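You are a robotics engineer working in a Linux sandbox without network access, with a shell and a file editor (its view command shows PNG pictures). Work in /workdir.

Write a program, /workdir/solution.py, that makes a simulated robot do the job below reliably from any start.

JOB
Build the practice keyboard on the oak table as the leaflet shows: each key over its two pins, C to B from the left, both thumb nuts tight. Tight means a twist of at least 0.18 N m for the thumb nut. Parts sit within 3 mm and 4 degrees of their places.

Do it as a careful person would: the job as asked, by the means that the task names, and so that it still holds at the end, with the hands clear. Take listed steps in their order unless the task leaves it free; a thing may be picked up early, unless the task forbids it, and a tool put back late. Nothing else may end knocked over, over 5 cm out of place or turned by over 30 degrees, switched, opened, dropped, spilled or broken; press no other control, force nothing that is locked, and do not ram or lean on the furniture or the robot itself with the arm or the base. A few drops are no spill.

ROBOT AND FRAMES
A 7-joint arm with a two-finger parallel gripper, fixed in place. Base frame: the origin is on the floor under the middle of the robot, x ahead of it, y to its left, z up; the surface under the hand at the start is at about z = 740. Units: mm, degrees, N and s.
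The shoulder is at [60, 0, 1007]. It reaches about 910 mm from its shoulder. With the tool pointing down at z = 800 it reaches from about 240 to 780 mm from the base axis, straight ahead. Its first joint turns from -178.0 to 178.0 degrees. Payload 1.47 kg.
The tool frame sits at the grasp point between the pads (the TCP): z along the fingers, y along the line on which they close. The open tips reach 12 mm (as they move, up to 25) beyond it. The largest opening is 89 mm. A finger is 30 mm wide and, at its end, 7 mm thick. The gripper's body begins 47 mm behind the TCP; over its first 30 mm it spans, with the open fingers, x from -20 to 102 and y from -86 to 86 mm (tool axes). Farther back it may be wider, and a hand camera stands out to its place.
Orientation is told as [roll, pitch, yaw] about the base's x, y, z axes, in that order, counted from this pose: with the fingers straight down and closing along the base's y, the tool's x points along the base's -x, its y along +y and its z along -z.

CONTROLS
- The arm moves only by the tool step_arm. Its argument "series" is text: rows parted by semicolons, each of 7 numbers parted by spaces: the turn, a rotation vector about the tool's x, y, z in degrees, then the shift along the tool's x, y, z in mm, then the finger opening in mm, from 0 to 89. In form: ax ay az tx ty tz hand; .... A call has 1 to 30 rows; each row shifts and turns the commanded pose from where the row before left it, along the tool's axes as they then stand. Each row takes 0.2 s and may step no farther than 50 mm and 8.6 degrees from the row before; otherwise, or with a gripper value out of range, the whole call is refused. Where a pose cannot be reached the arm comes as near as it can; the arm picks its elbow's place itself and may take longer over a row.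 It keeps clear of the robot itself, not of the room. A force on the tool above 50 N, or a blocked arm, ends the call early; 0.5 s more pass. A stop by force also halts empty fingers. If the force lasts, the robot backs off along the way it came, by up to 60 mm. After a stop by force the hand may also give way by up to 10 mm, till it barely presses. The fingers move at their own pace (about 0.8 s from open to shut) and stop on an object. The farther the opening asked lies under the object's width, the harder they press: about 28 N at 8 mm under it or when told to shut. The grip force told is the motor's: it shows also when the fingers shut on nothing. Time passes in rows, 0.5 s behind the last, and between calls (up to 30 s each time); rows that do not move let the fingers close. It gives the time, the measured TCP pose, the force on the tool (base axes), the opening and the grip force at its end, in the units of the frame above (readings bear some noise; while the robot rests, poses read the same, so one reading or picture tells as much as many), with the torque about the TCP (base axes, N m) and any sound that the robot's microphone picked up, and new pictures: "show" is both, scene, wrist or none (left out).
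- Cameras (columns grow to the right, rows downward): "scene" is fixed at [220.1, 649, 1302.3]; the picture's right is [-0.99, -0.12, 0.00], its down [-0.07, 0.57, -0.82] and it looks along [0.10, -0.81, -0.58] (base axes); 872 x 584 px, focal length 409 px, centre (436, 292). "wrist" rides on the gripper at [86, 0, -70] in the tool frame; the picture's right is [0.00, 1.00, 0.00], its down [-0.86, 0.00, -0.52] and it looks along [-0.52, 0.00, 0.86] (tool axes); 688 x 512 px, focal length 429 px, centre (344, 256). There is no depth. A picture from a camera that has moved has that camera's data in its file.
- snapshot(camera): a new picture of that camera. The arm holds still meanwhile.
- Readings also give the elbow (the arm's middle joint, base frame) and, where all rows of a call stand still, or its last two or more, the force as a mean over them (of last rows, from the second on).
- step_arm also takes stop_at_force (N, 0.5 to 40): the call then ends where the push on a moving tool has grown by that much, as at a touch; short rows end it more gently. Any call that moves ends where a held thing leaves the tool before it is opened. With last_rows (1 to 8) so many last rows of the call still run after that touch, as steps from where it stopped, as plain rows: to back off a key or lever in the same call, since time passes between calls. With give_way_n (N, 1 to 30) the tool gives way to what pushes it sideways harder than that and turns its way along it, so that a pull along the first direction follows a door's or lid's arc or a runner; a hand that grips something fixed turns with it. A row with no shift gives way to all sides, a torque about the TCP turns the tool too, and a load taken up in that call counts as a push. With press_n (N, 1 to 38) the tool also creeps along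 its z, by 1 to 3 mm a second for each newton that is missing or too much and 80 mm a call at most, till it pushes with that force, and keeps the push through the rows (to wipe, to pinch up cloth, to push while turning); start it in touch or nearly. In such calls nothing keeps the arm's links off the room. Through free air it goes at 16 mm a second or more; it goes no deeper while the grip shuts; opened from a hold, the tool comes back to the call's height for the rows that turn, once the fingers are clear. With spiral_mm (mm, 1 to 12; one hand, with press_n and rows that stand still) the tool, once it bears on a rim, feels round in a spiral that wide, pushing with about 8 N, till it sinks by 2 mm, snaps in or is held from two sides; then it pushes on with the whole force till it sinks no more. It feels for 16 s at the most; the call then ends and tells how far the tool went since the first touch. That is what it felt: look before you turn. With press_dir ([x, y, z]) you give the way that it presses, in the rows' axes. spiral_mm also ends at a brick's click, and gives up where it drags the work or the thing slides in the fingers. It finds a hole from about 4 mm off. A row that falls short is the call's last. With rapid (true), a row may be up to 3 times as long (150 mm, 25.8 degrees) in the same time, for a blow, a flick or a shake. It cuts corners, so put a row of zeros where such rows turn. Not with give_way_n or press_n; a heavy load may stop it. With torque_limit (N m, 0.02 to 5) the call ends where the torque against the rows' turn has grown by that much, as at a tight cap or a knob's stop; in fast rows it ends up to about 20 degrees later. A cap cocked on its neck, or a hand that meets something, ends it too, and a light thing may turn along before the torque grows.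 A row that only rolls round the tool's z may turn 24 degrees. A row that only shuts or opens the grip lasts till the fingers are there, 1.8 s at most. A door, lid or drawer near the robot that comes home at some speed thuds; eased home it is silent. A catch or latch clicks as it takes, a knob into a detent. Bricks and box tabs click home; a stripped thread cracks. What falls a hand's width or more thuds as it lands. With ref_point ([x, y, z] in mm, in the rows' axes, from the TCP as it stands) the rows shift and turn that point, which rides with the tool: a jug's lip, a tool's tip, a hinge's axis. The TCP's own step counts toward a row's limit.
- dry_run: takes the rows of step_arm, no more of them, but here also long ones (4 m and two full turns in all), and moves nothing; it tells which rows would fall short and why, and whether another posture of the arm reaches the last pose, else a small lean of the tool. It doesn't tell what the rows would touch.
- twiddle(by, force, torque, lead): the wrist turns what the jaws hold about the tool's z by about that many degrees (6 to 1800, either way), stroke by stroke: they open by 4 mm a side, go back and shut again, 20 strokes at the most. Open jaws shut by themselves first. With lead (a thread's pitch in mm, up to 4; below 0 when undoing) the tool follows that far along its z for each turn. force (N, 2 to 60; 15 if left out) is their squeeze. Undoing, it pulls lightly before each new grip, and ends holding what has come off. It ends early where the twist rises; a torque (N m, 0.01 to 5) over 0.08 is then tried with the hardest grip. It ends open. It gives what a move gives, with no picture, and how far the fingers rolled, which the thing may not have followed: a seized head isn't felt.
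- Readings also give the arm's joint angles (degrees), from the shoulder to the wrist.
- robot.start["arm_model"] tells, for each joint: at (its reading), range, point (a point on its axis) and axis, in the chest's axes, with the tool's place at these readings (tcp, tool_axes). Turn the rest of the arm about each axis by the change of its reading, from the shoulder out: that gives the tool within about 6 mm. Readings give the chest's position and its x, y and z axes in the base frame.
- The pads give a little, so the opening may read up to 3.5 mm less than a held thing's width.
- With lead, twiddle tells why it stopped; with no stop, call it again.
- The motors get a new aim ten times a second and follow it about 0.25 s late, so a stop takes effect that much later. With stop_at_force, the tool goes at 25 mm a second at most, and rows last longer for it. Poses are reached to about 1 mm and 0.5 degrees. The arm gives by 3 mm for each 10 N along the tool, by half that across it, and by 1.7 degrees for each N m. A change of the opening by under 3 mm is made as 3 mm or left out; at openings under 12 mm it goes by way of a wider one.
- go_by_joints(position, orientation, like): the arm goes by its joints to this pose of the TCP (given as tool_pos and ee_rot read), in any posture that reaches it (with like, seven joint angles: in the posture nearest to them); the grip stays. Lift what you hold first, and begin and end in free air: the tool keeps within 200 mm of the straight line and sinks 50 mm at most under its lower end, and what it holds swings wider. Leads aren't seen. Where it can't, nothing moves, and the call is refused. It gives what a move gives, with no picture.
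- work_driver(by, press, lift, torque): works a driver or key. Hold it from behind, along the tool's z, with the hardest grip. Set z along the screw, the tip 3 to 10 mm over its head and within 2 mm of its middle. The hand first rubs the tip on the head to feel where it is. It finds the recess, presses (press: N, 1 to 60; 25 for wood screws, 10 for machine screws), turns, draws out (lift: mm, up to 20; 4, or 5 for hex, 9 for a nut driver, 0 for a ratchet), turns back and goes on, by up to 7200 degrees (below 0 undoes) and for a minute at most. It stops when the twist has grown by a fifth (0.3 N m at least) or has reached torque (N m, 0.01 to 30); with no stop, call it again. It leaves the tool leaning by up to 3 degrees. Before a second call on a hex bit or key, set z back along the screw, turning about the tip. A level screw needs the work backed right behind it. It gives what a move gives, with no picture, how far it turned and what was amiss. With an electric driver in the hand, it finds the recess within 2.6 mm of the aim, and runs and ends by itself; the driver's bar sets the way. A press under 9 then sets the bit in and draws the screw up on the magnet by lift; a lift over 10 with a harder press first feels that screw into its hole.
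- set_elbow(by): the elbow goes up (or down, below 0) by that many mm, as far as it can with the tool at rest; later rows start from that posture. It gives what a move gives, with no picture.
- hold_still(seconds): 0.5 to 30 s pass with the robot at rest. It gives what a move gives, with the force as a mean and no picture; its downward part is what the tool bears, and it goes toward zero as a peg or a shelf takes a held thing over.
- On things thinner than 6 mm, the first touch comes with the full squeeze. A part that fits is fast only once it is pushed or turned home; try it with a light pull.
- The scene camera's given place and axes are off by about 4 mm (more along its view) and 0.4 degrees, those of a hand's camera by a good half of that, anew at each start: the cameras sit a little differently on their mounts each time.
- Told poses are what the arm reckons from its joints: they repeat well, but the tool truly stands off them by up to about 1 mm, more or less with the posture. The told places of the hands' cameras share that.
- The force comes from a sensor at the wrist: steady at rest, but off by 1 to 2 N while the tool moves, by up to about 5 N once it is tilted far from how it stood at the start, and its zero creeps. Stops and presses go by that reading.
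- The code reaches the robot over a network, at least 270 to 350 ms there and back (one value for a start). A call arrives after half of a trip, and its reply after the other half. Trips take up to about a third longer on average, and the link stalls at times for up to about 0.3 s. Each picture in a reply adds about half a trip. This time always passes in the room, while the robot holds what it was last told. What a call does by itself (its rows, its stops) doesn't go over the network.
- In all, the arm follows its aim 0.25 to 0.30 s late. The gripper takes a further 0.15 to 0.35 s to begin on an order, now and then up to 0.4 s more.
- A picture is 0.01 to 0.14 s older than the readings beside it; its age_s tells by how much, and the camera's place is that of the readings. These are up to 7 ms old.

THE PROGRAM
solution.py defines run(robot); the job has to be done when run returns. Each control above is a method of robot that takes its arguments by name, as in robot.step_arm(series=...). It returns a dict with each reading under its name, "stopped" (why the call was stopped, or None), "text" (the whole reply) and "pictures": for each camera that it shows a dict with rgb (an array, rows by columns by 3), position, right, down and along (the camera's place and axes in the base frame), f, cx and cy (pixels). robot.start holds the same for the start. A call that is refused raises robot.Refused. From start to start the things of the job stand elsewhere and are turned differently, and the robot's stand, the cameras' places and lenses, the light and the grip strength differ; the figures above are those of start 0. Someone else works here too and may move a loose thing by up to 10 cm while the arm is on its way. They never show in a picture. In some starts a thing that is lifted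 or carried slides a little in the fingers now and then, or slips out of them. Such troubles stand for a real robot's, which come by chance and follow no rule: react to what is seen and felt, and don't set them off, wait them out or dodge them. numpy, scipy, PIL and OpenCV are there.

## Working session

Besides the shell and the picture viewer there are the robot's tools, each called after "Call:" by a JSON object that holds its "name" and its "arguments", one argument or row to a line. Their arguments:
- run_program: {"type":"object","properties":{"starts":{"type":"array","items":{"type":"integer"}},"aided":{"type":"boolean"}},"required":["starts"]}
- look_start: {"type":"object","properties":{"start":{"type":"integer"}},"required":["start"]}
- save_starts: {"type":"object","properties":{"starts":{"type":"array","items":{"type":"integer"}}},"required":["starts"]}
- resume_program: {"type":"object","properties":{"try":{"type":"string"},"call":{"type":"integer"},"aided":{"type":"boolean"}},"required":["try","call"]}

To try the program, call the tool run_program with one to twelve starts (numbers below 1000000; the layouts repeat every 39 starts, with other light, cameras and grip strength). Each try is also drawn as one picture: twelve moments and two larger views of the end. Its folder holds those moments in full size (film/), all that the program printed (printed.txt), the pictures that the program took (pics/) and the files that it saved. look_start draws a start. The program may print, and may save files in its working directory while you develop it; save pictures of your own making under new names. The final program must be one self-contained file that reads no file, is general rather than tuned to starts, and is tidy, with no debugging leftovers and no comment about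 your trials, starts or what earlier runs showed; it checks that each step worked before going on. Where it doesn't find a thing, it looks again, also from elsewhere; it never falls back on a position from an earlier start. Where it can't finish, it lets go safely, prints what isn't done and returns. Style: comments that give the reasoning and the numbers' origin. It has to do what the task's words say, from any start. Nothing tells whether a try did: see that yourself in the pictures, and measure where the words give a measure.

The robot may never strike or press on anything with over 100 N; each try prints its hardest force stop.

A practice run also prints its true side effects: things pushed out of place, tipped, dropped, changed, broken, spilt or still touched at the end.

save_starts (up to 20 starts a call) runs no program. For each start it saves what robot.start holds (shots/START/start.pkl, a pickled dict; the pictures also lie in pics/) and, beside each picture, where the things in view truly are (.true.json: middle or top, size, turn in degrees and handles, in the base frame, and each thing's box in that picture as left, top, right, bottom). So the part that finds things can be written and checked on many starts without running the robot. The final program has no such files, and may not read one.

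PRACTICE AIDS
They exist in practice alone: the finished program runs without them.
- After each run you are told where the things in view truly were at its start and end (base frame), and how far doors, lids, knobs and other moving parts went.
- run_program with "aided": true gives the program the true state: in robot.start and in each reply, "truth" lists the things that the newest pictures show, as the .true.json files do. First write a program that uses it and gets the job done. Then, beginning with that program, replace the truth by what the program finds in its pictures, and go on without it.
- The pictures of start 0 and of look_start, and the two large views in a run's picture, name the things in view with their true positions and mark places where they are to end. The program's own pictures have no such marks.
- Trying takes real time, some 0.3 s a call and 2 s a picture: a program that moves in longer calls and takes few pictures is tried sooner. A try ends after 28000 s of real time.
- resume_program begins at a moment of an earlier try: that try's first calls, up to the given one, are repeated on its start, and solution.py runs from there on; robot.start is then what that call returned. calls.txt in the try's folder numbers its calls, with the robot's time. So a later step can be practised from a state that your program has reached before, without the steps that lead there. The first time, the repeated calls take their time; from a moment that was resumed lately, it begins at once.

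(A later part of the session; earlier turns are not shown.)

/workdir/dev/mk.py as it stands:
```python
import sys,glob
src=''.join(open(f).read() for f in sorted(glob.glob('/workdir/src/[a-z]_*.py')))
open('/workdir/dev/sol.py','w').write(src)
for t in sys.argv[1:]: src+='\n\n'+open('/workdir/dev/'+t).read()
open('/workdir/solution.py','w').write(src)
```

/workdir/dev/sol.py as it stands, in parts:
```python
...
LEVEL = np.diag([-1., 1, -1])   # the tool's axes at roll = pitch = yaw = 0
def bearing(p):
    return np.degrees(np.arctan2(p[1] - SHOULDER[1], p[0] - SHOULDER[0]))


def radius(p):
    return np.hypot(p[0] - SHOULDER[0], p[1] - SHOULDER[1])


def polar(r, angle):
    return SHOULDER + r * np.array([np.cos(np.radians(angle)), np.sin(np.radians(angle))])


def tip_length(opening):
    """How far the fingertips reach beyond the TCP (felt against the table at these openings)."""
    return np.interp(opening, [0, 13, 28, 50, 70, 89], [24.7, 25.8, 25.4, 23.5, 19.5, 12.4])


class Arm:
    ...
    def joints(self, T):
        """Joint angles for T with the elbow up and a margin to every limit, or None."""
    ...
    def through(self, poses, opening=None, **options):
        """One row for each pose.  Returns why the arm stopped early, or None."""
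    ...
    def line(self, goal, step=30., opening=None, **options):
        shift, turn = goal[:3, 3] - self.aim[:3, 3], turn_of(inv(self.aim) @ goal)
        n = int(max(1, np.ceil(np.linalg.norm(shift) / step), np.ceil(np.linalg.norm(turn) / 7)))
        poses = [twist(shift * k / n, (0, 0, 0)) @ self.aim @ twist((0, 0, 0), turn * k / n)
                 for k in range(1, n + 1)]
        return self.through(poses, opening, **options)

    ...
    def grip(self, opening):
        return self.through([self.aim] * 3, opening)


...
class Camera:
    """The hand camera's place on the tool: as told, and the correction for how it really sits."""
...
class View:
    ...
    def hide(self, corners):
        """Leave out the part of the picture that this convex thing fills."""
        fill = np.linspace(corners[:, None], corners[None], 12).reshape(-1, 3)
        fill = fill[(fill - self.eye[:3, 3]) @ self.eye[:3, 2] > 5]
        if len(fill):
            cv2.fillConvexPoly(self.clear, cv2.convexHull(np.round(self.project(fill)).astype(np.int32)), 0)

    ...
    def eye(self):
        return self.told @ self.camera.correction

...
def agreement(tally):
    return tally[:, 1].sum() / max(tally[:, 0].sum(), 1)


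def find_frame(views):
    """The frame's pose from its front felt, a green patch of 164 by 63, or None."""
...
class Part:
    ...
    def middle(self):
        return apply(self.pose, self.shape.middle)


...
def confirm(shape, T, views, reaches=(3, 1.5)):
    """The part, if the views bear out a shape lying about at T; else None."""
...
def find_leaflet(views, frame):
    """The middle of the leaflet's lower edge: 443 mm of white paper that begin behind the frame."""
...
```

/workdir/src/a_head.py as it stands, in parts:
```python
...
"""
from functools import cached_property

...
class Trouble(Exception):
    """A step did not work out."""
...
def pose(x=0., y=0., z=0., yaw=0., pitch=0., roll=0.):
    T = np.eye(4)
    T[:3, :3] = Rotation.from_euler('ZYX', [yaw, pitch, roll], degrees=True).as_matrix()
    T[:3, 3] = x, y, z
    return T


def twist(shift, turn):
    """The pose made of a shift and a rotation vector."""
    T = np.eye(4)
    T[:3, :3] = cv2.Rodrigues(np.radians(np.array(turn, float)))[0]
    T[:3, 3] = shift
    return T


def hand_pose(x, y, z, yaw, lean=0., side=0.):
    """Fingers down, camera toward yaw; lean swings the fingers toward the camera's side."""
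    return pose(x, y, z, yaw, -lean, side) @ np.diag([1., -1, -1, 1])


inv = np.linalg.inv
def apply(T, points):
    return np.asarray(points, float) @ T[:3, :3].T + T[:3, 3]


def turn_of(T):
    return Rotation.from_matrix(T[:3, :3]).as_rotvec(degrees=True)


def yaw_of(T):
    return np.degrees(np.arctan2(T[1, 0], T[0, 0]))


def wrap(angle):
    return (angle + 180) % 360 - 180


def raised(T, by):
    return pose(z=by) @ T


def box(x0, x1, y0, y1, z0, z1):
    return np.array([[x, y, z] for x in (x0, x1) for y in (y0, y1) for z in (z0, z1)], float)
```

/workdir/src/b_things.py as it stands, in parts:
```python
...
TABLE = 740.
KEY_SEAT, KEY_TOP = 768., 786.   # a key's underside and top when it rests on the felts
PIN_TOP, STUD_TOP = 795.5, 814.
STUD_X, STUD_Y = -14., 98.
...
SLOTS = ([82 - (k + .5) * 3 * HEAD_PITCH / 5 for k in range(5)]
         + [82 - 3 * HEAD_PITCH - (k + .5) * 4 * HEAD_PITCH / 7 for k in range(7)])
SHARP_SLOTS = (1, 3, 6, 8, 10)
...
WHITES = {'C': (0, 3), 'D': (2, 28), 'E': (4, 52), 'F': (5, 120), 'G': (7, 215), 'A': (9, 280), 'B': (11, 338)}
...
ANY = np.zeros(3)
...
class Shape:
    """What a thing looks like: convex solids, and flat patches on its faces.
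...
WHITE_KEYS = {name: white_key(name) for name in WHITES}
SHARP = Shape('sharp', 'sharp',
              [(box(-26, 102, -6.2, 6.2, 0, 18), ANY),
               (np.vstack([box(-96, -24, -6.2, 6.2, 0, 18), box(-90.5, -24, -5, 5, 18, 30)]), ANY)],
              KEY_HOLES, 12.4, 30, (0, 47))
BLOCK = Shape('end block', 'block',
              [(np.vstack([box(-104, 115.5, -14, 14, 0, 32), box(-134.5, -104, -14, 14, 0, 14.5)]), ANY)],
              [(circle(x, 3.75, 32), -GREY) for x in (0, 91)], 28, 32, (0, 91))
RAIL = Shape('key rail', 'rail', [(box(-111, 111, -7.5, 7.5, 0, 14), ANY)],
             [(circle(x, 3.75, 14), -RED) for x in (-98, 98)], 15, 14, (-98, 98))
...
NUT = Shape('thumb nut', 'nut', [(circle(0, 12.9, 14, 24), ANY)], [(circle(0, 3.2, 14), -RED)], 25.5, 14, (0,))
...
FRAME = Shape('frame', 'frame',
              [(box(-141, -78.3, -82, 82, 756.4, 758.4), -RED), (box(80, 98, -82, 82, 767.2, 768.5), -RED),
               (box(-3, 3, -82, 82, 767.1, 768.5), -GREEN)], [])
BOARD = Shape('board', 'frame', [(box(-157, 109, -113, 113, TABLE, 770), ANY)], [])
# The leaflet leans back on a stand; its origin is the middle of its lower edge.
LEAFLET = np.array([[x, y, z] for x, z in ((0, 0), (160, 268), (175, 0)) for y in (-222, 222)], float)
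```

```bash
cd /workdir/src && cat > e_plan.py <<'EOF'
# ---------------------------------------------------------------- room to move

def hand_points(opening):
    """Points on the outside of the fingers, knuckles, camera and wrist, in the tool's axes."""
    tip, inner = tip_length(opening), opening / 2
    fingers = [[x, side * (inner + out), tip - up] for x in np.linspace(-15, 15, 5) for side in (-1, 1)
               for out, up in ((0, 0), (3.5, 0), (7, 0), (7, 10), (10, 20), (12, 35))]
    return np.vstack([fingers, box(-20, 20, -inner - 42, inner + 42, tip - 50, -100), box(60, 105, -25, 25, -47, -100),
                      box(-65, -30, -20, 20, -90, -150), box(-50, 50, -50, 50, -150, -280)])


def part_points(shape):
    corners = np.vstack([corners for corners, _ in shape.solids])
    (_, right, _), (_, left, _) = corners.min(0), corners.max(0)
    return np.array([[x, y, 0] for x in np.linspace(shape.front, shape.back, 12) for y in (right, left)])


def gap_to(part, points):
    """About how far the points stay from a part; below zero inside it."""
    local, gaps = apply(inv(part.pose), points), []
    for corners, _ in part.shape.solids:
        low = [*corners.min(0)[:2], -np.inf]
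        gaps.append(np.maximum(low - local, local - corners.max(0)).max(-1).min())
    return min(gaps)


def gap_to_leaflet(leaflet, points):
    x, y, z = apply(inv(leaflet), points).reshape(-1, 3).T
    return np.max([abs(y) - 222, z - 268, .512 * z - .859 * x, x - 175], 0).min()


def arc_of(T):
    """A tool pose as radius, bearing, height, the wrist's turn against the bearing, lean and side lean."""
    yaw, pitch, roll = Rotation.from_matrix(T[:3, :3] * [1, -1, -1]).as_euler('ZYX', degrees=True)
    toward = bearing(T[:2, 3])
    return np.array([radius(T[:2, 3]), toward, T[2, 3], wrap(yaw - toward), -pitch, roll])


def sweep(arcs):
    """Rows round the base through these arcs.  The wrist never has to pass its stop, which lies at 180."""
    poses = []
    for a, b in zip(arcs, arcs[1:]):
        d = b - a
        way = np.linalg.norm([d[0], np.radians(d[1]) * max(a[0], b[0]), d[2]])
        turn = np.linalg.norm([d[1] + d[3], d[4], d[5]])
        for r, toward, z, wrist, lean, side in np.linspace(a, b, int(max(way / 32, turn / 7)) + 2)[1:]:
            poses.append(hand_pose(*polar(r, toward), z, toward + wrist, lean, side))
    return poses


EOF
cat > f_job.py <<'EOF'
# ---------------------------------------------------------------- the job

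Hold = namedtuple('Hold', 'places tips opening pins lowest')
# places: where along the part the fingers go; they then pass between the rows of pins and leave the holes in view.
# tips: the fingertips' height over the part's underside.  opening: round the part, to take it and to leave it.
# pins: the top of what the part goes over.  lowest: the fingertips stay above the neighbours, whose top this is.
HOLDS = {'white': Hold((-26, 23), 8, 20, PIN_TOP, KEY_TOP),
         'sharp': Hold((-26, 23), 8, 20, PIN_TOP, KEY_TOP),
         'block': Hold((37, -20), 20, 35, STUD_TOP, KEY_TOP),
         'rail': Hold((20,), 5, 22, STUD_TOP, 798),
         'nut': Hold((0,), 3, 35, STUD_TOP, 802)}
CARRY = 836.        # a carried part's underside, clear of the studs
LOOK_OPENING = 50.  # leaves a part in view between the fingers
IN_HAND = np.array([10, .5, 3, .5, 3, .3])   # the pads leave a part free only to slide and tip between them


class Job:
    def __init__(self, robot):
        self.robot, self.arm = robot, Arm(robot)
        self.camera = Camera(robot.start['pictures']['wrist'], self.arm.at)
        self.frame = self.leaflet = None
        self.loose, self.placed = [], []

    # ---- moving

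    def room(self, points, ignore=None):
        """The least gap between these points and anything known."""
        points = points.reshape(-1, 3)
        gaps = [radius(points.T).min() - 90]
        if self.leaflet is not None:
            gaps.append(gap_to_leaflet(self.leaflet, points) - 5)
        if self.frame is not None:
            gaps += [gap_to(Part(shape, self.frame), points) for shape in (BOARD, PINS)]
        return min(gaps + [gap_to(part, points) for part in self.loose if part is not ignore])

    def travel(self, goal, opening=None, load=()):
        """Swing to a pose, if need be by way of a nearer or higher arc.  load: a held part's points on the tool."""
        arm = self.arm
        body = np.vstack([hand_points(max(arm.width, opening or 0)), *load])
        start, end = arc_of(arm.aim), arc_of(goal)
        routes = [[start, end]]
        for up in (0, 80, 200):
            for r in (650, 570, 490, 410, 330):
                z = max(start[2], end[2]) + up
                routes.append([start, np.r_[r, start[1], z, start[3:]], np.r_[r, end[1], z, end[3:]], end])
        needed = min(15, *(self.room(apply(T, body)) - 1 for T in (arm.aim, goal)))
        for route in routes:
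            poses = sweep(route)
            if self.room(np.array([apply(T, body) for T in poses])) > needed \
                    and all(arm.joints(T) is not None for T in poses[::4]):
                break
        else:
            raise Trouble('there is no free way for the hand')
        stopped = arm.through(poses + [goal], opening)
        if stopped:
            raise Trouble(stopped)

    def lower(self, goal, step, force):
        """Move straight and gently.  False if something was in the way."""
        return not self.arm.line(goal, step, stop_at_force=force)

    # ---- looking

    def look(self):
        view = View(self.robot.snapshot(camera='wrist')['pictures']['wrist'], self.arm.width, self.camera)
        if self.leaflet is not None:
            view.hide(apply(self.leaflet, LEAFLET))
        return view

    def overlook(self, r, toward):
        """A picture straight down.  Farther out the hand goes higher, to pass over the leaflet."""
        T = hand_pose(0, 0, 0, toward, 31 if r > 450 else 22)
        T[:3, 3] = np.r_[polar(r, toward), np.interp(r, (380, 600), (1100, 1170))] \
            - T[:3, :3] @ self.camera.on_tool[:3, 3]
        self.travel(T, 89)
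        return self.look()

    def survey(self):
        """Find the frame, learn how the camera sits, and find the leaflet and the parts."""
        views = []
        for r, toward in [(420, b) for b in (15, 50, -20, 85, -55)] + [(690, b) for b in range(-50, 100, 28)]:
            views.append(self.overlook(r, toward))
            frame = find_frame(views)
            if frame is not None:
                break
        else:
            raise Trouble('the frame is not to be seen')
        self.frame, toward = frame, bearing(frame[:2, 3])
        views += [self.overlook(690, toward + turn) for turn in (-42, -14, 14, 42)]
        views += [self.overlook(390, toward + turn) for turn in (58, 29, 0, -29, -58)]
        self.leaflet = find_leaflet(views, frame)
        if self.leaflet is None:
            raise Trouble('the leaflet is not to be seen')
        for view in views:
            view.hide(apply(self.leaflet, LEAFLET))
        self.calibrate(views)
        self.loose = find_parts(views, self.frame)

    def calibrate(self, views):
        """Views of the felts from all sides show how the camera sits; those from where keys go in place the frame."""
        close = []
        for x, y, z, yaw in ((-30, -20, 920, -100), (-30, 20, 920, 100), (0, 45, 860, 0), (0, -45, 860, 0)):
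            self.travel(self.frame @ hand_pose(x, y, z, yaw), 89)
            close.append(self.look())
        leeway = [10, 10, 1, .1, .1, 5]
        frame, tally = fit(FRAME, self.frame, views + close, leeway, (20, 10, 5, 3, 1.5), calibrate=True)
        frame, tally = fit(FRAME, frame, close[2:], leeway, (2, 1.5))
        if agreement(tally) < .7:
            raise Trouble('the frame cannot be measured')
        self.frame = frame

    # ---- taking a part

    def can_reach(self, T):
        return abs(arc_of(T)[3]) < 168 and self.arm.joints(T) is not None

    def plan_grasp(self, part):
        """The tool's pose on the part for a grip with which it can be set in, or None."""
        hold, options = HOLDS[part.shape.kind], []
        turns = {'rail': (0, 180), 'nut': range(0, 360, 30)}.get(part.shape.kind, (0,))
        for rank, x in enumerate(hold.places):
            for turn in turns:
                grasp = pose(yaw=turn) @ hand_pose(x, 0, hold.tips + tip_length(part.shape.width), 0)
                T = part.pose @ grasp
                gap = self.room(apply(T, hand_points(hold.opening)), part)
                if gap > 0 and self.can_reach(T) and self.can_reach(raised(T, CARRY - TABLE)):
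                    options.append((min(gap, 4) - rank - abs(arc_of(T)[3]) / 200, grasp))
        return max(options, key=lambda option: option[0])[1] if options else None

    def take(self, part, grasp):
        """Look closely, grip and lift.  Returns the part's pose on the tool."""
        arm, shape, hold = self.arm, part.shape, HOLDS[part.shape.kind]
        self.travel(raised(part.pose @ grasp, CARRY - TABLE), LOOK_OPENING)
        seen = confirm(shape, part.pose, [self.look()], (8, 4, 2, 1.5))
        if seen is None:
            raise Trouble(f'the {shape.name} is not where it was')
        part.pose = seen.pose
        T = part.pose @ grasp
        arm.line(raised(T, 38 - hold.tips), 15, hold.opening)
        if not self.lower(T, 3, 5):
            raise Trouble(f'the fingers met something at the {shape.name}')
        arm.grip(0)
        if abs(arm.width - shape.width + 1) > 3:
            raise Trouble(f'the {shape.name} is not in the fingers')
        self.loose.remove(part)
        if arm.line(raised(T, CARRY - TABLE), 15):
            raise Trouble(f'the {shape.name} was lost')
        return inv(grasp)

    def measure(self, shape, held):
        """How the part sits in the fingers now."""
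        view, best = self.look(), (0, None)
        for slide in (0, -6, 6, -12, 12):
            T, tally = fit(shape, view.tool @ held @ pose(slide), [view], IN_HAND, (16, 8, 4, 2))
            best = max(best, (min(agreement(tally), agreement(tally[len(shape.solids):])), T), key=lambda b: b[0])
            if best[0] > .7:
                break
        if best[0] < .4:
            raise Trouble(f'the {shape.name} cannot be made out in the fingers')
        return inv(view.tool) @ best[1]

    # ---- setting it in

    def settle(self, T, points):
        """Go to T and correct, since the joints stick: the points on the tool are to be within 0.35 mm sideways."""
        arm = self.arm
        arm.line(T, 10)
        for _ in range(6):
            if np.linalg.norm((apply(arm.at, points) - apply(T, points))[:, :2], axis=1).max() < .35:
                break
            miss = inv(arm.at) @ T
            arm.line(arm.aim @ twist(.6 * miss[:3, 3], .6 * turn_of(miss)))

    def set_in(self, shape, held, goal):
        arm, hold = self.arm, HOLDS[shape.kind]
        seat = goal[2, 3]
        self.travel(raised(goal, CARRY - seat) @ inv(held), load=[apply(held, part_points(shape))])
        arm.line(raised(goal, hold.pins + 10 - seat) @ inv(held), 15)
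        held = self.measure(shape, held)
        holes = apply(held, [[x, 0, 0] for x in shape.holes])
        for x, y, yaw in ((0, 0, 0), (0, .7, 0), (0, -.7, 0), (1, 0, 0), (-1, 0, 0), (0, 1.4, 0), (0, -1.4, 0)):
            T = goal @ pose(x, y, 0, yaw) @ inv(held)
            self.settle(raised(T, hold.pins + 2 - seat), holes)
            tips = T[2, 3] - tip_length(arm.width)
            above = max(hold.lowest + 1.5 - tips, .5)
            way = hold.pins + 2 - seat - above
            if self.lower(raised(arm.aim, -min(way, 8)), 1, 3) and (way <= 8 or self.lower(raised(arm.aim, 8 - way), 2, 4)):
                break
        else:
            raise Trouble(f'the {shape.name} does not go over its pins')
        if shape is NUT:
            return
        arm.grip(hold.opening - 2)
        arm.line(raised(arm.aim, 60), 20)

    def install(self, shape, goal):
        options = [(part, self.plan_grasp(part)) for part in self.loose if part.shape is shape]
        options = [(part, grasp) for part, grasp in options if grasp is not None]
        if not options:
            raise Trouble(f'no {shape.name} in reach')
        part, grasp = options[0]
        self.set_in(shape, self.take(part, grasp), goal)
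        self.placed.append(Part(shape, goal))

    def steps(self):
        steps = [(WHITE_KEYS[name], pose(0, SLOTS[slot], KEY_SEAT)) for name, (slot, _) in WHITES.items()]
        steps += [(SHARP, pose(0, SLOTS[slot], KEY_SEAT)) for slot in SHARP_SLOTS]
        steps += [(BLOCK, pose(STUD_X, y, 756.4)) for y in (STUD_Y, -STUD_Y)]
        steps += [(RAIL, pose(STUD_X, 0, 788.4, 90))]
        return steps + [(NUT, pose(STUD_X, y, 802.4)) for y in (STUD_Y, -STUD_Y)]


def run(robot):
    job = Job(robot)
    job.survey()
    for shape, place in job.steps()[:-2]:
        try:
            job.install(shape, job.frame @ place)
        except Trouble as trouble:
            print(trouble)
            if 'in reach' not in str(trouble):
                return
EOF
python - <<'EOF'
s=open('a_head.py').read()
s=s.replace('from functools','from collections import namedtuple\nfrom functools')
open('a_head.py','w').write(s)
s=open('b_things.py').read()
s=s.replace("# The leaflet leans","PINS = Shape('pins', 'frame', [(box(-27, 98, -111, 111, TABLE, 817), ANY)], [])\n# The leaflet leans")
open('b_things.py','w').write(s)
EOF
cat > ../dev/trace.py <<'EOF'
import sys as _sys, pickle as _pickle, time as _time
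_log=open('trace.txt','w',buffering=1);_views=[];_J=[]
def _p(*a): print(*a,file=_log)
def _who():
    f=_sys._getframe(2);n=[]
    while f:
        if f.f_code.co_name[0] not in '_<' and 'solution' in f.f_code.co_filename and f.f_code.co_name not in('run','through','note'): n.append(f.f_code.co_name)
        f=f.f_back
    return '<'.join(n[:3])
def _rel(T):
    F=_J[0].frame if _J and _J[0].frame is not None else np.eye(4)
    T=inv(F)@T;return '(%.2f %.2f %.2f | %.2f %.2f %.2f)'%(*T[:3,3],*Rotation.from_matrix(T[:3,:3] if T[2,2]>-.5 else T[:3,:3]*[1,-1,-1]).as_euler('ZYX',degrees=True))
class _Robot:
    def __init__(s,r): s.r=r;s.start=r.start;s.Refused=r.Refused;s.n=0
    def __getattr__(s,k):
        def call(**kw):
            s.n+=1
            try: o=getattr(s.r,k)(**kw)
            except s.Refused as e: _p('#%d'%s.n,k,_who(),'REFUSED',e);raise
            if 'tool_pos' in o:
                T=pose(*o['tool_pos'],*o['ee_rot'][::-1]);T[:3,:3]=T[:3,:3]@LEVEL
                extra=[l for l in o['text'].split('\n') if l.split(':')[0] not in('t','tool_pos','ee_rot','wrist_force','moment','width','grasp_force','joint angles','elbow','chest position','chest axes','mean force')]
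                _p('#%d t%.0f'%(s.n,o['t']),k if k!='step_arm' else '',_who(),_rel(T),'F',*o['wrist_force'],'M',*o['moment'],'w',o['width'],o['grasp_force'],'q',*[int(x) for x in o['joint angles']],*extra)
            else: _p('#%d'%s.n,k,_who(),'view',len(_views))
            return o
        return call
_look=Job.look
def _look2(self):
    v=_look(self);v.fits=[];v.opening=self.arm.width;v.label=_sys._getframe(1).f_code.co_name;_views.append(v);return v
Job.look=_look2
_fit=fit
def fit(shape,T,views,*a,**k):
    R,t=_fit(shape,T,views,*a,**k);w=_who()
    if 'find_' not in w:
        _p('   fit',shape.name,w,_rel(R),'moved',(inv(T)@R)[:3,3].round(2),turn_of(inv(T)@R).round(2),t.astype(int).tolist())
        for v in views: getattr(v,'fits',[]).append((shape.name,R))
    if k.get('calibrate'): c=views[0].camera.correction;_p('   mount',c[:3,3].round(2),turn_of(c).round(3))
    return R,t
_ti=Trouble.__init__
def _ti2(s,*a): _p('   !! TROUBLE',*a,_who());_ti(s,*a)
Trouble.__init__=_ti2
_ji=Job.__init__
def _ji2(s,r): _J.append(s);_ji(s,r)
Job.__init__=_ji2
_fp=find_parts
def find_parts(views,*a,**k):
    P=_fp(views,*a,**k);_p('   parts',len(P),*['%s(%.0f,%.0f,%.0f)%.2f'%(p.shape.name[:3],*p.middle[:2],yaw_of(p.pose),p.score) for p in P]);return P
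def _save():
    j=_J[0];_pickle.dump(dict(views=[(v.told,v.opening,v.label,v.fits) for v in _views],cam=j.camera.__dict__,frame=j.frame,leaflet=j.leaflet,loose=[(p.shape.name,p.pose) for p in j.loose]),open('state.pkl','wb'))
    _p('cpu',_time.process_time())
_run=run
def run(robot):
    try: _run(_Robot(robot))
    finally: _save()
EOF
cd ../dev; python mk.py trace.py; python -c "import sol"
```

```text
(no output)
```

Call:
{"name": "run_program", "arguments": {
  "starts": [1]
}}

```text
start 1: the program ran to its end; ended at 521 s after 298 calls; force stops 0; side effects: none; picture: runs/008_start1/film.png
truly, at the start (base frame, mm): red dot key middle [479.0, 404.0, 749.0], turned -4.0 degrees; orange dot key middle [669.0, 419.0, 749.0], turned -8.0 degrees; yellow dot key middle [306.0, 432.0, 749.0], turned -4.0 degrees; green dot key middle [540.0, 416.0, 749.0], turned 0.0 degrees; blue dot key middle [376.0, 403.0, 749.0], turned -3.0 degrees; purple dot key middle [599.0, 435.0, 749.0], turned 2.0 degrees; pink dot key middle [424.0, 412.0, 749.0], turned 1.0 degrees; sharp key middle [322.0, -148.0, 755.0], turned 174.0 degrees; sharp key middle [363.0, -126.0, 755.0], turned -180.0 degrees; sharp key middle [399.0, -144.0, 755.0], turned 178.0 degrees; sharp key middle [447.0, -131.0, 755.0], turned -172.0 degrees; sharp key middle [492.0, -126.0, 755.0], turned -180.0 degrees; end block middle [542.0, -148.0, 756.0], turned -178.0 degrees; end block middle [608.0, -153.0, 756.0], turned -6.0 degrees; key rail middle [307.0, 164.0, 747.0], turned -87.0 degrees; thumb nut middle [314.0, -293.0, 747.0], turned -100.0 degrees
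truly, at the end (base frame, mm): red dot key middle [498.0, 191.0, 778.0], turned -90.0 degrees; orange dot key middle [669.0, 419.0, 749.0], turned -8.0 degrees; yellow dot key middle [498.0, 144.0, 778.0], turned -90.0 degrees; green dot key middle [498.0, 121.0, 778.0], turned -90.0 degrees; blue dot key middle [498.0, 97.0, 778.0], turned -91.0 degrees; purple dot key middle [498.0, 73.0, 778.0], turned -90.0 degrees; pink dot key middle [498.0, 50.0, 778.0], turned -90.0 degrees; sharp key middle [523.0, 112.0, 784.0], turned -91.0 degrees; sharp key middle [524.0, 58.0, 784.0], turned -90.0 degrees; sharp key middle [523.0, 153.0, 784.0], turned -90.0 degrees; sharp key middle [523.0, 182.0, 784.0], turned -91.0 degrees; sharp key middle [523.0, 85.0, 784.0], turned -91.0 degrees; end block middle [498.0, 23.0, 773.0], turned -90.0 degrees; end block middle [498.0, 218.0, 773.0], turned -90.0 degrees; key rail middle [506.0, 120.0, 796.0], turned -90.0 degrees; thumb nut middle [314.0, -293.0, 747.0], turned -100.0 degrees
no D key in reach
```

```bash
cd /workdir/runs/008_start1; grep -E "mount|parts|TROUBLE|cpu|REFUSED" trace.txt | cut -c1-500; grep -n "fit frame" trace.txt | cut -c1-200; awk '/fit C key confirm/,/fit E key confirm/' trace.txt | cut -c1-190; echo; grep -E "stopped" trace.txt | cut -c1-150
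```

```text
   mount [-0.49  1.34 -6.02] [ 0.2   -0.17   0.168]
   parts 17 key(306,164,93)0.97 C k(474,404,86)0.90 F k(535,416,90)0.86 sha(448,-130,-82)0.84 end(608,-153,83)0.84 sha(399,-144,-92)0.82 sha(322,-147,-97)0.76 end(542,-147,-88)0.73 D k(669,419,82)0.72 sha(493,-125,-90)0.70 E k(310,432,86)0.69 A k(600,434,92)0.66 B k(429,412,91)0.65 G k(375,403,87)0.64 sha(363,-126,-90)0.56 thu(438,-281,-0)1.00 thu(314,-292,-0)1.00
   !! TROUBLE no D key in reach install
cpu 7.180718886
29:   fit frame calibrate<survey (0.69 1.48 0.85 | -0.23 -0.01 0.03) moved [0.69 1.48 0.85] [ 0.03 -0.01 -0.23] [[817, 808], [401, 399], [695, 621]]
31:   fit frame calibrate<survey (1.29 1.95 0.91 | -0.23 -0.06 0.06) moved [0.6  0.48 0.06] [ 0.03 -0.04  0.  ] [[181, 181], [84, 84], [188, 172]]
   fit C key confirm<take<install (-45.00 306.77 738.80 | 85.60 0.07 0.05) moved [0.05 0.23 0.  ] [-0.    0.    0.03] [[102, 102], [53, 38], [14, 14], [20, 20]]
#31 t66  line<take<install (-46.74 281.28 801.63 | 85.44 0.07 0.35) F -0.2 -0.2 -0.7 M 0.03 -0.03 0.0 w 20.0 0.1 q 17 36 30 100 -22 49 -26 joints allow a turn about the tool's z of: [250.0, 
#32 t68  line<lower<take (-46.87 281.95 771.93 | 85.44 0.07 0.25) F -0.3 -0.2 -0.3 M 0.03 -0.03 0.0 w 20.0 0.1 q 19 39 28 101 -24 46 -25 joints allow a turn about the tool's z of: [250.0, -1
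#33 t70  grip<take<install (-46.97 281.95 772.03 | 85.94 0.06 0.25) F -0.2 0.0 -0.3 M 0.08 -0.06 -0.01 w 12.1 28.0 q 18 39 29 101 -24 46 -26 joints allow a turn about the tool's z of: [250.0
#34 t72  line<take<install (-46.47 280.95 867.53 | 85.84 0.07 0.35) F -0.2 0.1 -1.0 M -0.06 -0.02 0.0 w 12.1 28.2 q 16 30 33 98 -18 57 -29 joints allow a turn about the tool's z of: [220.0, 
#35 t76  travel<set_in<install (-25.57 75.03 867.93 | 0.14 0.06 0.04) F 0.0 0.2 -0.9 M -0.02 0.03 0.0 w 12.1 27.9 q 6 9 17 123 -3 47 26 joints allow a turn about the tool's z of: [150.0, -24
#36 t77  line<set_in<install (-25.30 75.49 836.73 | 0.24 0.06 0.04) F -0.1 0.1 -0.6 M -0.02 0.01 0.0 w 12.1 27.1 q 7 12 17 125 -5 42 27 joints allow a turn about the tool's z of: [150.0, -24
#37 snapshot look<measure<set_in view 15
   fit C key measure<set_in<install (-0.14 75.68 804.65 | 0.26 0.25 0.15) moved [-0.51  0.02  1.22] [ 0.03  0.3  -0.02] [[85, 85], [2, 2], [24, 24], [32, 32]]
#38 t79  line<settle<set_in (-25.01 75.59 827.93 | 0.25 -0.34 0.14) F 0.5 0.2 -0.8 M 0.01 0.06 0.01 w 12.1 28.0 q 7 13 17 125 -5 41 28 joints allow a turn about the tool's z of: [150.0, -240
#39 t80  line<settle<set_in (-25.61 74.79 828.33 | 0.25 -0.44 0.14) F -0.6 0.1 -0.5 M -0.02 -0.07 0.0 w 12.1 27.8 q 7 13 17 126 -5 40 28 joints allow a turn about the tool's z of: [150.0, -2
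#40 t82  line<lower<set_in (-25.42 74.68 819.83 | 0.25 -0.44 0.14) F -0.3 0.2 -0.8 M -0.02 -0.02 0.0 w 12.1 28.2 q 7 14 16 126 -6 39 28 joints allow a turn about the tool's z of: [150.0, -24
#41 t84  line<lower<set_in (-25.33 74.77 811.63 | 0.25 -0.44 0.14) F -0.1 0.1 -1.0 M -0.01 0.01 0.01 w 12.1 27.6 q 7 15 16 126 -7 38 28 joints allow a turn about the tool's z of: [150.0, -24
#42 t86  grip<set_in<install (-25.33 74.87 811.73 | 0.25 -0.44 0.14) F 0.0 0.1 -0.1 M -0.01 0.0 0.0 w 18.5 0.1 q 7 15 16 126 -7 38 28 joints allow a turn about the tool's z of: [150.0, -240.
#43 t87  line<set_in<install (-26.07 75.13 871.43 | 0.25 -0.54 0.14) F 0.0 0.0 -0.4 M 0.0 0.01 0.0 w 18.5 0.0 q 7 8 17 124 -3 47 26 joints allow a turn about the tool's z of: [150.0, -240.0]
   !! TROUBLE no D key in reach install
#44 t91  travel<take<install (-210.65 308.71 867.86 | 86.34 0.06 -0.05) F -0.2 -0.2 -0.5 M 0.02 -0.03 0.0 w 50.4 0.1 q 20 15 40 119 -13 49 -17 joints allow a turn about the tool's z of: [200
#45 snapshot look<take<install view 16
   fit E key confirm<take<install (-208.42 334.37 738.93 | 86.13 0.06 0.05) moved [-0.36 -0.55  0.  ] [0.   0.   0.07] [[102, 102], [53, 46], [14, 14], [20, 20]]

#243 t430  line<lower<set_in (23.63 98.26 843.86 | -0.05 -0.24 0.04) F -0.1 -0.4 -0.1 M 0.0 -0.02 0.0 w 27.9 28.3 q 11 20 14 112 -6 47 29 joints allow
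#251 t440  line<lower<set_in (23.74 99.87 855.26 | 0.45 -0.64 -0.06) F -0.5 0.0 0.2 M -0.03 -0.03 -0.01 w 27.9 27.6 q 11 19 14 112 -6 48 28 joints all
```

View /workdir/runs/008_start1/film.png

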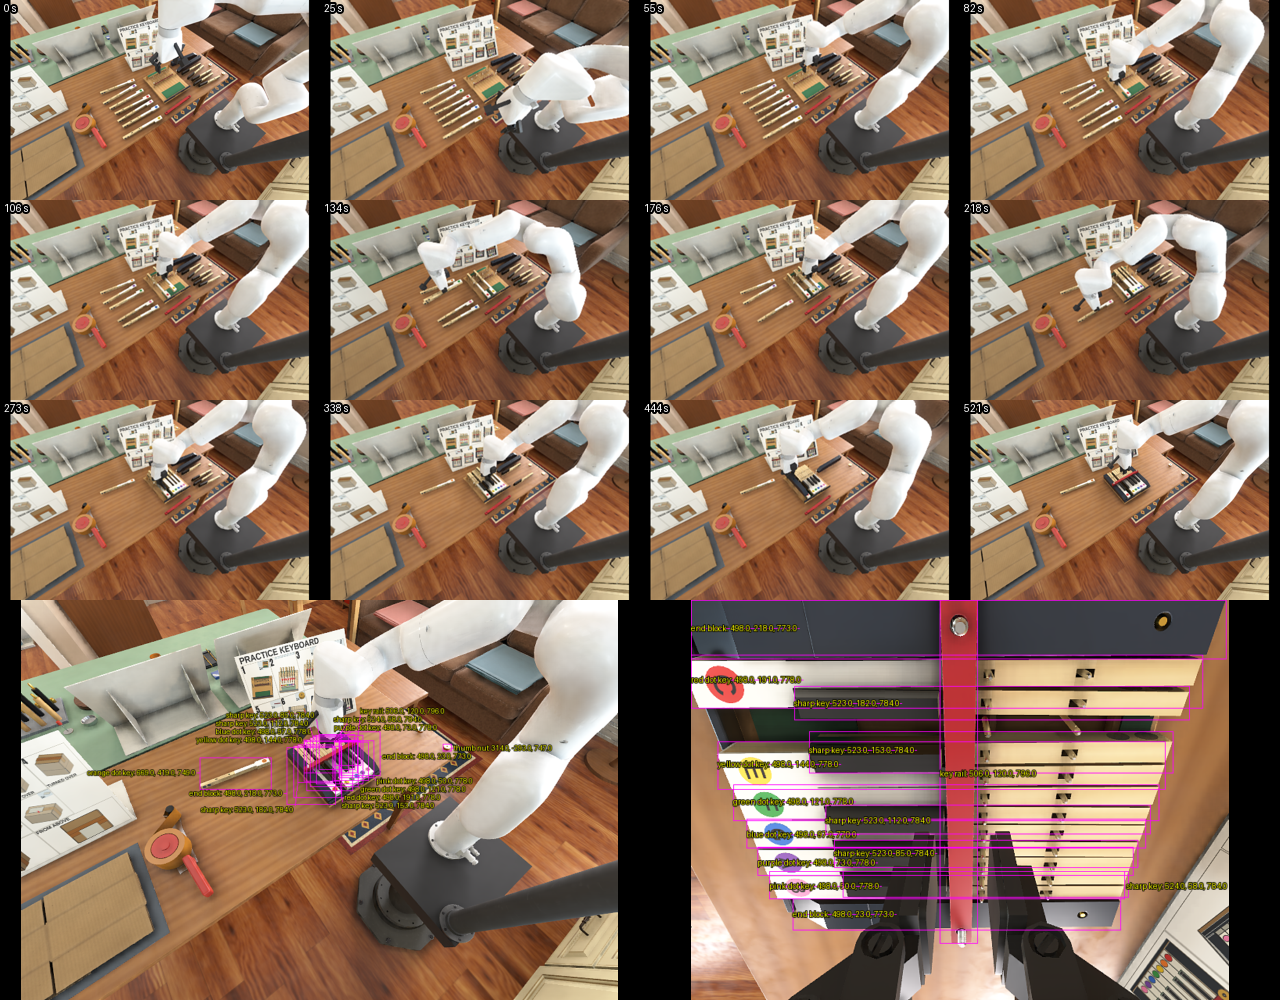

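```bash
cd /workdir/runs/008_start1; sed -i 's/joints allow a turn about the tool.s z of: \[[^]]*\]//' trace.txt; grep -E "measure<set_in<inst" trace.txt | cut -c1-170; sed -n '/^#236/,/^#262/p' trace.txt | cut -c1-170; sed -n '/^#283/,$p' trace.txt | cut -c1-170; head -28 trace.txt | grep -v snap| cut -c1-150; grep -c settle trace.txt
```

```text
   fit C key measure<set_in<install (-0.14 75.68 804.65 | 0.26 0.25 0.15) moved [-0.51  0.02  1.22] [ 0.03  0.3  -0.02] [[85, 85], [2, 2], [24, 24], [32, 32]]
   fit E key measure<set_in<install (0.15 19.68 804.49 | 0.30 0.44 0.16) moved [-0.14 -0.04  0.96] [0.02 0.37 0.03] [[87, 87], [2, 2], [24, 24], [32, 32]]
   fit F key measure<set_in<install (-0.44 6.63 804.27 | 0.22 0.11 0.26) moved [-0.83  0.02  1.29] [ 0.01  0.39 -0.04] [[89, 87], [2, 2], [24, 24], [32, 32]]
   fit G key measure<set_in<install (-0.29 -20.29 804.60 | 0.31 0.35 0.41) moved [-0.78 -0.04  2.47] [ 0.03  0.41 -0.02] [[84, 84], [2, 2], [24, 24], [32, 32]]
   fit A key measure<set_in<install (-1.43 -47.08 803.90 | 0.18 0.09 0.24) moved [-2.05 -0.02  1.67] [-0.    0.36 -0.02] [[82, 82], [1, 1], [24, 24], [32, 32]]
   fit B key measure<set_in<install (-0.45 -73.49 804.28 | 0.50 0.22 0.27) moved [-1.29 -0.05  2.41] [ 0.01  0.4  -0.01] [[94, 94], [0, 0], [24, 24], [32, 32]]
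   fit sharp measure<set_in<install (2.27 62.61 806.67 | 0.14 -0.28 0.52) moved [1.87 0.   4.02] [-0.   -0.02  0.01] [[88, 88], [44, 40], [28, 28], [38, 38]]
   fit sharp measure<set_in<install (3.98 34.94 806.86 | -0.14 -1.05 0.32) moved [2.74 0.06 4.34] [ 0.02 -0.92  0.01] [[88, 88], [45, 37], [28, 28], [38, 38]]
   fit sharp measure<set_in<install (3.24 -6.22 806.53 | -0.02 -0.10 0.36) moved [1.84 0.06 3.85] [-0.    0.31 -0.06] [[89, 87], [41, 37], [28, 28], [38, 32]]
   fit sharp measure<set_in<install (2.35 -33.28 806.27 | -0.05 -0.75 0.25) moved [1.82 0.03 3.84] [ 0.   -0.37 -0.02] [[88, 85], [45, 42], [28, 28], [38, 38]]
   fit sharp measure<set_in<install (3.47 -61.05 807.16 | -0.20 -0.81 0.43) moved [ 1.95 -0.02  4.82] [ 0.03 -0.41 -0.07] [[90, 89], [42, 40], [28, 28], [38, 37]]
   fit end block measure<set_in<install (-14.07 99.26 826.20 | -0.12 0.12 0.38) moved [-0.92  0.02  4.81] [-0.09  0.4  -0.11] [[94, 71], [24, 20], [24, 23]]
   fit end block measure<set_in<install (-13.52 -98.36 824.50 | -0.10 -0.29 0.35) moved [0.81 0.07 1.34] [ 0.04 -0.32 -0.13] [[101, 88], [24, 20], [24, 22]]
   fit key rail measure<set_in<install (-15.53 -0.52 822.82 | 89.86 -0.73 0.04) moved [ 0.12  0.02 -0.92] [-0.   -0.51 -0.03] [[111, 100], [0, 0], [24, 16]]
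   fit key rail measure<set_in<install (-15.54 -3.79 822.75 | 89.85 -0.68 0.04) moved [ 2.84  0.02 -0.98] [ 0.   -0.46 -0.04] [[109, 99], [0, 0], [24, 4]]
   fit key rail measure<set_in<install (-15.52 3.67 822.78 | 89.86 -0.62 0.03) moved [-1.69  0.02 -0.97] [-0.01 -0.4  -0.03] [[113, 103], [0, 0], [24, 4]]
   fit key rail measure<set_in<install (-15.56 -10.39 822.75 | 89.87 -0.54 0.05) moved [ 2.25  0.03 -0.95] [ 0.01 -0.32 -0.02] [[118, 99], [0, 0], [24, 0]]
   fit key rail measure<set_in<install (-15.50 11.48 822.84 | 89.86 -0.73 0.04) moved [ 0.12  0.01 -0.95] [-0.   -0.52 -0.03] [[120, 110], [0, 0], [4, 0]]
#236 t422  line<set_in<install (24.65 99.08 867.56 | -0.05 -0.24 0.34) F 0.0 0.1 -1.6 M -0.01 -0.05 -0.01 w 27.9 27.4 q 10 18 14 111 -5 50 28 
#237 snapshot look<measure<set_in view 37
   fit end block measure<set_in<install (-14.07 99.26 826.20 | -0.12 0.12 0.38) moved [-0.92  0.02  4.81] [-0.09  0.4  -0.11] [[94, 71], [24, 20], [24, 23]]
#238 t423  line<settle<set_in (25.74 99.37 854.95 | -0.05 -0.34 0.44) F 0.3 0.0 -0.1 M -0.01 -0.04 -0.01 w 27.9 27.5 q 10 19 14 111 -6 48 28 
#239 t424  line<settle<set_in (23.64 97.87 854.56 | -0.05 -0.84 0.14) F 0.0 0.0 -1.5 M 0.01 -0.05 -0.01 w 27.9 27.6 q 10 19 14 112 -6 48 28 
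#240 t425  line<settle<set_in (24.24 97.97 855.06 | 0.45 -0.24 0.04) F -0.1 -0.2 -1.3 M 0.03 -0.06 -0.01 w 27.9 27.8 q 10 19 14 111 -6 49 28 
#241 t426  line<settle<set_in (23.94 97.97 856.36 | -0.05 -0.34 0.04) F -0.2 -0.1 -1.5 M 0.01 -0.08 -0.01 w 27.9 27.8 q 10 19 14 111 -6 49 28 
#242 t429  line<lower<set_in (24.13 98.36 848.06 | -0.05 -0.34 0.04) F -0.2 -0.1 -1.4 M 0.0 -0.08 -0.01 w 27.9 28.7 q 11 20 14 112 -6 48 28 
#243 t430  line<lower<set_in (23.63 98.26 843.86 | -0.05 -0.24 0.04) F -0.1 -0.4 -0.1 M 0.0 -0.02 0.0 w 27.9 28.3 q 11 20 14 112 -6 47 29  stopped in row 5: the force on 
#244 t432  line<settle<set_in (23.84 99.27 855.86 | 0.05 -0.64 0.44) F -0.1 0.2 -1.5 M -0.03 -0.07 -0.02 w 27.9 27.7 q 10 19 14 112 -6 48 28 
#245 t433  line<settle<set_in (23.84 99.07 856.06 | -0.05 -0.44 -0.06) F 0.0 0.0 -1.5 M 0.01 -0.06 -0.02 w 27.9 28.0 q 11 19 14 111 -6 49 28 
#246 t434  line<settle<set_in (23.24 98.17 855.26 | 0.55 -0.44 0.04) F 0.1 0.0 -1.4 M 0.01 -0.03 -0.02 w 27.9 27.8 q 10 19 14 112 -6 48 28 
#247 t435  line<settle<set_in (24.14 99.27 856.26 | -0.05 -0.54 0.04) F -0.1 0.0 -1.6 M 0.0 -0.06 -0.01 w 27.9 28.0 q 11 19 14 111 -6 49 29 
#248 t436  line<settle<set_in (23.64 97.97 855.66 | -0.05 -0.24 0.34) F -0.4 -0.2 -1.8 M 0.03 -0.1 -0.02 w 27.9 27.8 q 10 19 14 112 -6 49 28 
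#249 t437  line<settle<set_in (23.64 98.07 855.66 | -0.05 -0.24 0.24) F -0.1 0.0 -1.8 M 0.0 -0.06 -0.01 w 27.9 28.1 q 10 19 14 112 -6 49 28 
#250 t438  line<settle<set_in (23.34 99.77 856.56 | 0.45 -0.74 0.04) F 0.0 0.2 -1.8 M -0.02 -0.04 -0.01 w 27.9 28.0 q 11 19 14 112 -6 48 28 
#251 t440  line<lower<set_in (23.74 99.87 855.26 | 0.45 -0.64 -0.06) F -0.5 0.0 0.2 M -0.03 -0.03 -0.01 w 27.9 27.6 q 11 19 14 112 -6 48 28  stopped in row 4: the force o
#252 t441  line<settle<set_in (23.24 96.87 855.96 | -0.05 -0.34 0.24) F -0.2 0.1 -1.7 M -0.01 -0.06 -0.01 w 27.9 27.9 q 10 19 14 112 -6 48 28 
#253 t442  line<settle<set_in (24.04 97.67 855.66 | -0.05 -0.34 0.24) F 0.3 0.0 -1.5 M 0.02 -0.01 -0.01 w 27.9 27.7 q 10 19 14 112 -6 49 28 
#254 t443  line<settle<set_in (23.64 96.97 855.66 | -0.05 -0.34 0.24) F 0.2 0.0 -1.6 M 0.0 -0.02 -0.02 w 27.9 28.1 q 10 19 14 112 -6 48 28 
#255 t444  line<settle<set_in (23.54 97.17 855.16 | 0.54 -0.04 -0.16) F -0.1 0.0 -1.7 M 0.01 -0.06 -0.01 w 27.9 27.3 q 10 19 14 111 -6 49 28 
#256 t445  line<settle<set_in (23.94 97.07 856.86 | -0.05 -0.54 0.24) F -0.3 0.0 -1.5 M 0.01 -0.08 -0.01 w 27.9 27.8 q 10 19 14 112 -6 48 28 
#257 t446  line<settle<set_in (23.74 97.47 855.96 | -0.05 -0.24 -0.16) F -0.3 0.0 -1.3 M 0.01 -0.09 -0.01 w 27.9 27.8 q 11 19 14 111 -6 49 28 
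#258 t448  line<lower<set_in (23.93 97.46 847.26 | -0.05 -0.24 -0.16) F -0.1 -0.1 -1.3 M 0.01 -0.06 -0.01 w 27.9 28.2 q 11 20 14 112 -6 48 29 
#259 t453  line<lower<set_in (24.29 97.52 811.66 | -0.05 -0.34 -0.16) F -0.1 -0.3 -1.3 M 0.04 -0.07 0.0 w 27.9 27.6 q 11 23 13 113 -8 43 29 
#260 t455  grip<set_in<install (24.09 97.52 811.36 | -0.05 -0.34 -0.16) F -0.2 -0.1 -0.2 M 0.02 -0.02 -0.01 w 33.2 0.0 q 11 23 13 113 -8 43 29 
#261 t456  line<set_in<install (23.35 97.48 871.06 | 0.05 -0.34 -0.16) F -0.1 0.3 -0.2 M -0.05 -0.01 -0.02 w 33.2 0.0 q 11 17 14 111 -5 51 28 
#262 t460  travel<take<install (22.06 -314.81 880.00 | -87.66 0.14 -0.16) F -0.2 0.1 -0.5 M -0.01 -0.02 -0.01 w 50.4 0.0 q -10 15 -12 112 4 52 62 
#283 t499  grip<take<install (-216.48 63.31 771.43 | 92.44 -0.14 0.16) F -0.1 0.1 0.2 M -0.02 -0.01 0.01 w 14.7 27.3 q 18 -5 19 162 5 23 -59 
#284 t502  line<take<install (-216.18 63.31 867.43 | 92.44 -0.14 0.16) F -0.1 0.1 -0.8 M 0.0 -0.01 -0.03 w 14.7 27.7 q 21 -24 16 157 9 46 -63 
#285 t504  travel<set_in<install (-14.73 19.22 866.18 | 89.84 -0.14 0.06) F -0.1 0.2 -0.8 M -0.02 0.0 -0.02 w 14.7 28.1 q 9 7 8 126 -1 46 -71 
#286 t505  line<set_in<install (-15.04 19.80 854.88 | 89.84 -0.14 0.06) F -0.3 0.3 -0.4 M -0.03 -0.03 -0.02 w 14.7 28.0 q 9 8 8 126 -1 45 -71 
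#287 snapshot look<measure<set_in view 41
   fit key rail measure<set_in<install (-15.53 -0.52 822.82 | 89.86 -0.73 0.04) moved [ 0.12  0.02 -0.92] [-0.   -0.51 -0.03] [[111, 100], [0, 0], [24, 16]]
   fit key rail measure<set_in<install (-15.54 -3.79 822.75 | 89.85 -0.68 0.04) moved [ 2.84  0.02 -0.98] [ 0.   -0.46 -0.04] [[109, 99], [0, 0], [24, 4]]
   fit key rail measure<set_in<install (-15.52 3.67 822.78 | 89.86 -0.62 0.03) moved [-1.69  0.02 -0.97] [-0.01 -0.4  -0.03] [[113, 103], [0, 0], [24, 4]]
   fit key rail measure<set_in<install (-15.56 -10.39 822.75 | 89.87 -0.54 0.05) moved [ 2.25  0.03 -0.95] [ 0.01 -0.32 -0.02] [[118, 99], [0, 0], [24, 0]]
   fit key rail measure<set_in<install (-15.50 11.48 822.84 | 89.86 -0.73 0.04) moved [ 0.12  0.01 -0.95] [-0.   -0.52 -0.03] [[120, 110], [0, 0], [4, 0]]
#288 t507  line<settle<set_in (-14.75 19.40 847.58 | 89.85 0.56 -0.04) F 0.0 0.1 -0.8 M 0.0 0.02 -0.01 w 14.7 27.8 q 9 9 7 126 -2 44 -70 
#289 t508  line<settle<set_in (-14.65 20.20 847.18 | 89.85 0.56 -0.04) F -0.3 0.1 -0.8 M -0.01 -0.04 -0.02 w 14.7 27.5 q 9 9 8 126 -2 44 -70 
#290 t509  line<settle<set_in (-14.75 19.99 845.98 | 89.85 0.56 -0.04) F -0.1 0.4 -0.8 M -0.06 0.0 -0.01 w 14.7 27.6 q 9 9 7 127 -2 43 -70 
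#291 t510  line<settle<set_in (-12.95 20.29 846.98 | 90.35 0.26 0.26) F -0.2 -0.2 -0.9 M 0.04 -0.01 -0.01 w 14.7 27.6 q 9 9 8 126 -2 44 -71 
#292 t511  line<settle<set_in (-14.55 20.19 846.48 | 89.75 0.56 -0.04) F 0.2 0.1 -0.7 M 0.0 0.05 -0.01 w 14.7 27.5 q 9 9 8 126 -2 43 -70 
#293 t512  line<settle<set_in (-13.45 19.89 846.88 | 90.35 0.56 -0.04) F -0.2 -0.1 -0.6 M 0.02 -0.02 -0.02 w 14.7 27.8 q 9 9 8 126 -2 44 -71 
#294 t513  line<settle<set_in (-14.55 20.69 846.08 | 89.85 0.56 -0.04) F -0.2 -0.4 -0.7 M 0.07 -0.03 -0.01 w 14.7 27.7 q 9 9 8 126 -2 43 -70 
#295 t515  line<lower<set_in (-13.85 20.39 838.78 | 89.85 0.56 -0.04) F -0.1 0.0 -0.6 M 0.01 -0.01 -0.01 w 14.7 27.3 q 9 10 7 127 -2 42 -70 
#296 t518  line<lower<set_in (-14.27 19.67 823.88 | 89.85 0.56 -0.04) F -0.3 -0.2 -0.5 M 0.04 -0.02 -0.01 w 14.7 27.8 q 9 12 7 127 -3 40 -69 
#297 t520  grip<set_in<install (-14.27 19.77 824.08 | 89.85 0.56 -0.04) F -0.2 -0.1 -0.3 M 0.02 -0.01 -0.02 w 20.0 0.0 q 9 11 7 127 -3 40 -69 
#298 t521  line<set_in<install (-13.91 20.13 884.48 | 89.85 0.46 -0.14) F -0.4 0.0 -0.3 M 0.0 -0.04 -0.02 w 20.0 0.1 q 9 5 8 124 -1 49 -71 
cpu 7.180718886
#1 t6  travel<overlook<survey (414.20 94.50 1015.60 | 14.70 -21.90 0.10) F 0.6 0.2 0.0 M -0.03 0.08 0.02 w 88.9 0.0 q 8 -39 5 150 5 47 -4 
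#3 t11  travel<overlook<survey (115.91 -421.74 1064.60 | -27.68 -30.80 0.00) F 0.2 -0.8 -0.3 M 0.09 0.01 0.05 w 88.9 0.0 q -16 12 -11 98 4 39 -2 
#5 t14  travel<overlook<survey (191.13 -113.71 1065.10 | 0.12 -31.10 0.20) F 0.8 -0.1 -0.5 M 0.01 0.05 0.03 w 88.9 0.0 q 0 11 0 98 0 38 0 
#7 t18  travel<overlook<survey (113.44 192.57 1065.40 | 28.32 -30.90 -0.10) F 0.9 0.2 -0.1 M -0.02 0.1 0.05 w 88.9 0.0 q 16 12 13 98 -4 39 3 
#9 t22  travel<overlook<survey (-99.11 425.93 1065.70 | 56.12 -31.00 0.00) F 0.9 0.2 -0.3 M -0.01 0.09 0.07 w 88.9 0.2 q 33 13 26 97 -9 39 6 
#11 t25  travel<overlook<survey (-359.51 204.11 1006.00 | 72.32 -22.20 0.10) F 0.5 0.4 -0.2 M -0.05 0.06 0.04 w 88.9 0.0 q 49 -49 20 154 22 51 -17 
#13 t28  travel<overlook<survey (-216.45 114.10 1005.30 | 43.22 -22.10 0.00) F 0.5 0.2 -0.2 M -0.02 0.05 0.03 w 88.9 0.1 q 29 -47 12 155 14 49 -10 
#15 t31  travel<overlook<survey (-134.98 -34.30 1005.80 | 14.22 -22.10 0.10) F 0.6 -0.2 -0.3 M 0.03 0.07 0.03 w 88.9 0.0 q 9 -46 4 155 5 48 -4 
#17 t34  travel<overlook<survey (-136.12 -202.90 1004.70 | -14.98 -22.00 0.30) F 0.5 -0.4 -0.2 M 0.05 0.06 0.03 w 88.9 0.1 q -11 -46 -3 155 -2 48 2 
#19 t36  travel<overlook<survey (-218.04 -349.79 1004.60 | -43.78 -21.90 -0.10) F 0.1 -0.5 -0.1 M 0.07 0.03 0.03 w 88.9 0.1 q -23 -48 -17 155 -19 50 1
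#21 t41  travel<calibrate<survey (-30.31 -20.02 918.20 | -99.98 0.00 -0.10) F 0.3 -0.2 0.0 M 0.02 0.04 0.0 w 88.9 0.2 q -10 -2 23 127 1 54 111 
#23 t48  travel<calibrate<survey (-30.01 20.08 918.50 | 100.22 0.00 0.10) F 0.1 -0.1 -0.2 M 0.01 0.01 0.0 w 88.9 0.0 q -4 0 22 125 0 54 -82 
#25 t53  travel<calibrate<survey (0.11 45.03 858.50 | 0.12 0.10 0.10) F -0.1 -0.1 -0.7 M 0.01 -0.01 0.0 w 88.9 0.1 q 3 12 16 121 -4 46 22 
#27 t55  travel<calibrate<survey (-0.03 -44.37 858.20 | 0.22 0.10 0.20) F 0.1 -0.1 0.1 M 0.01 0.02 0.0 w 88.9 0.0 q -3 8 12 126 -2 45 10 
85
```

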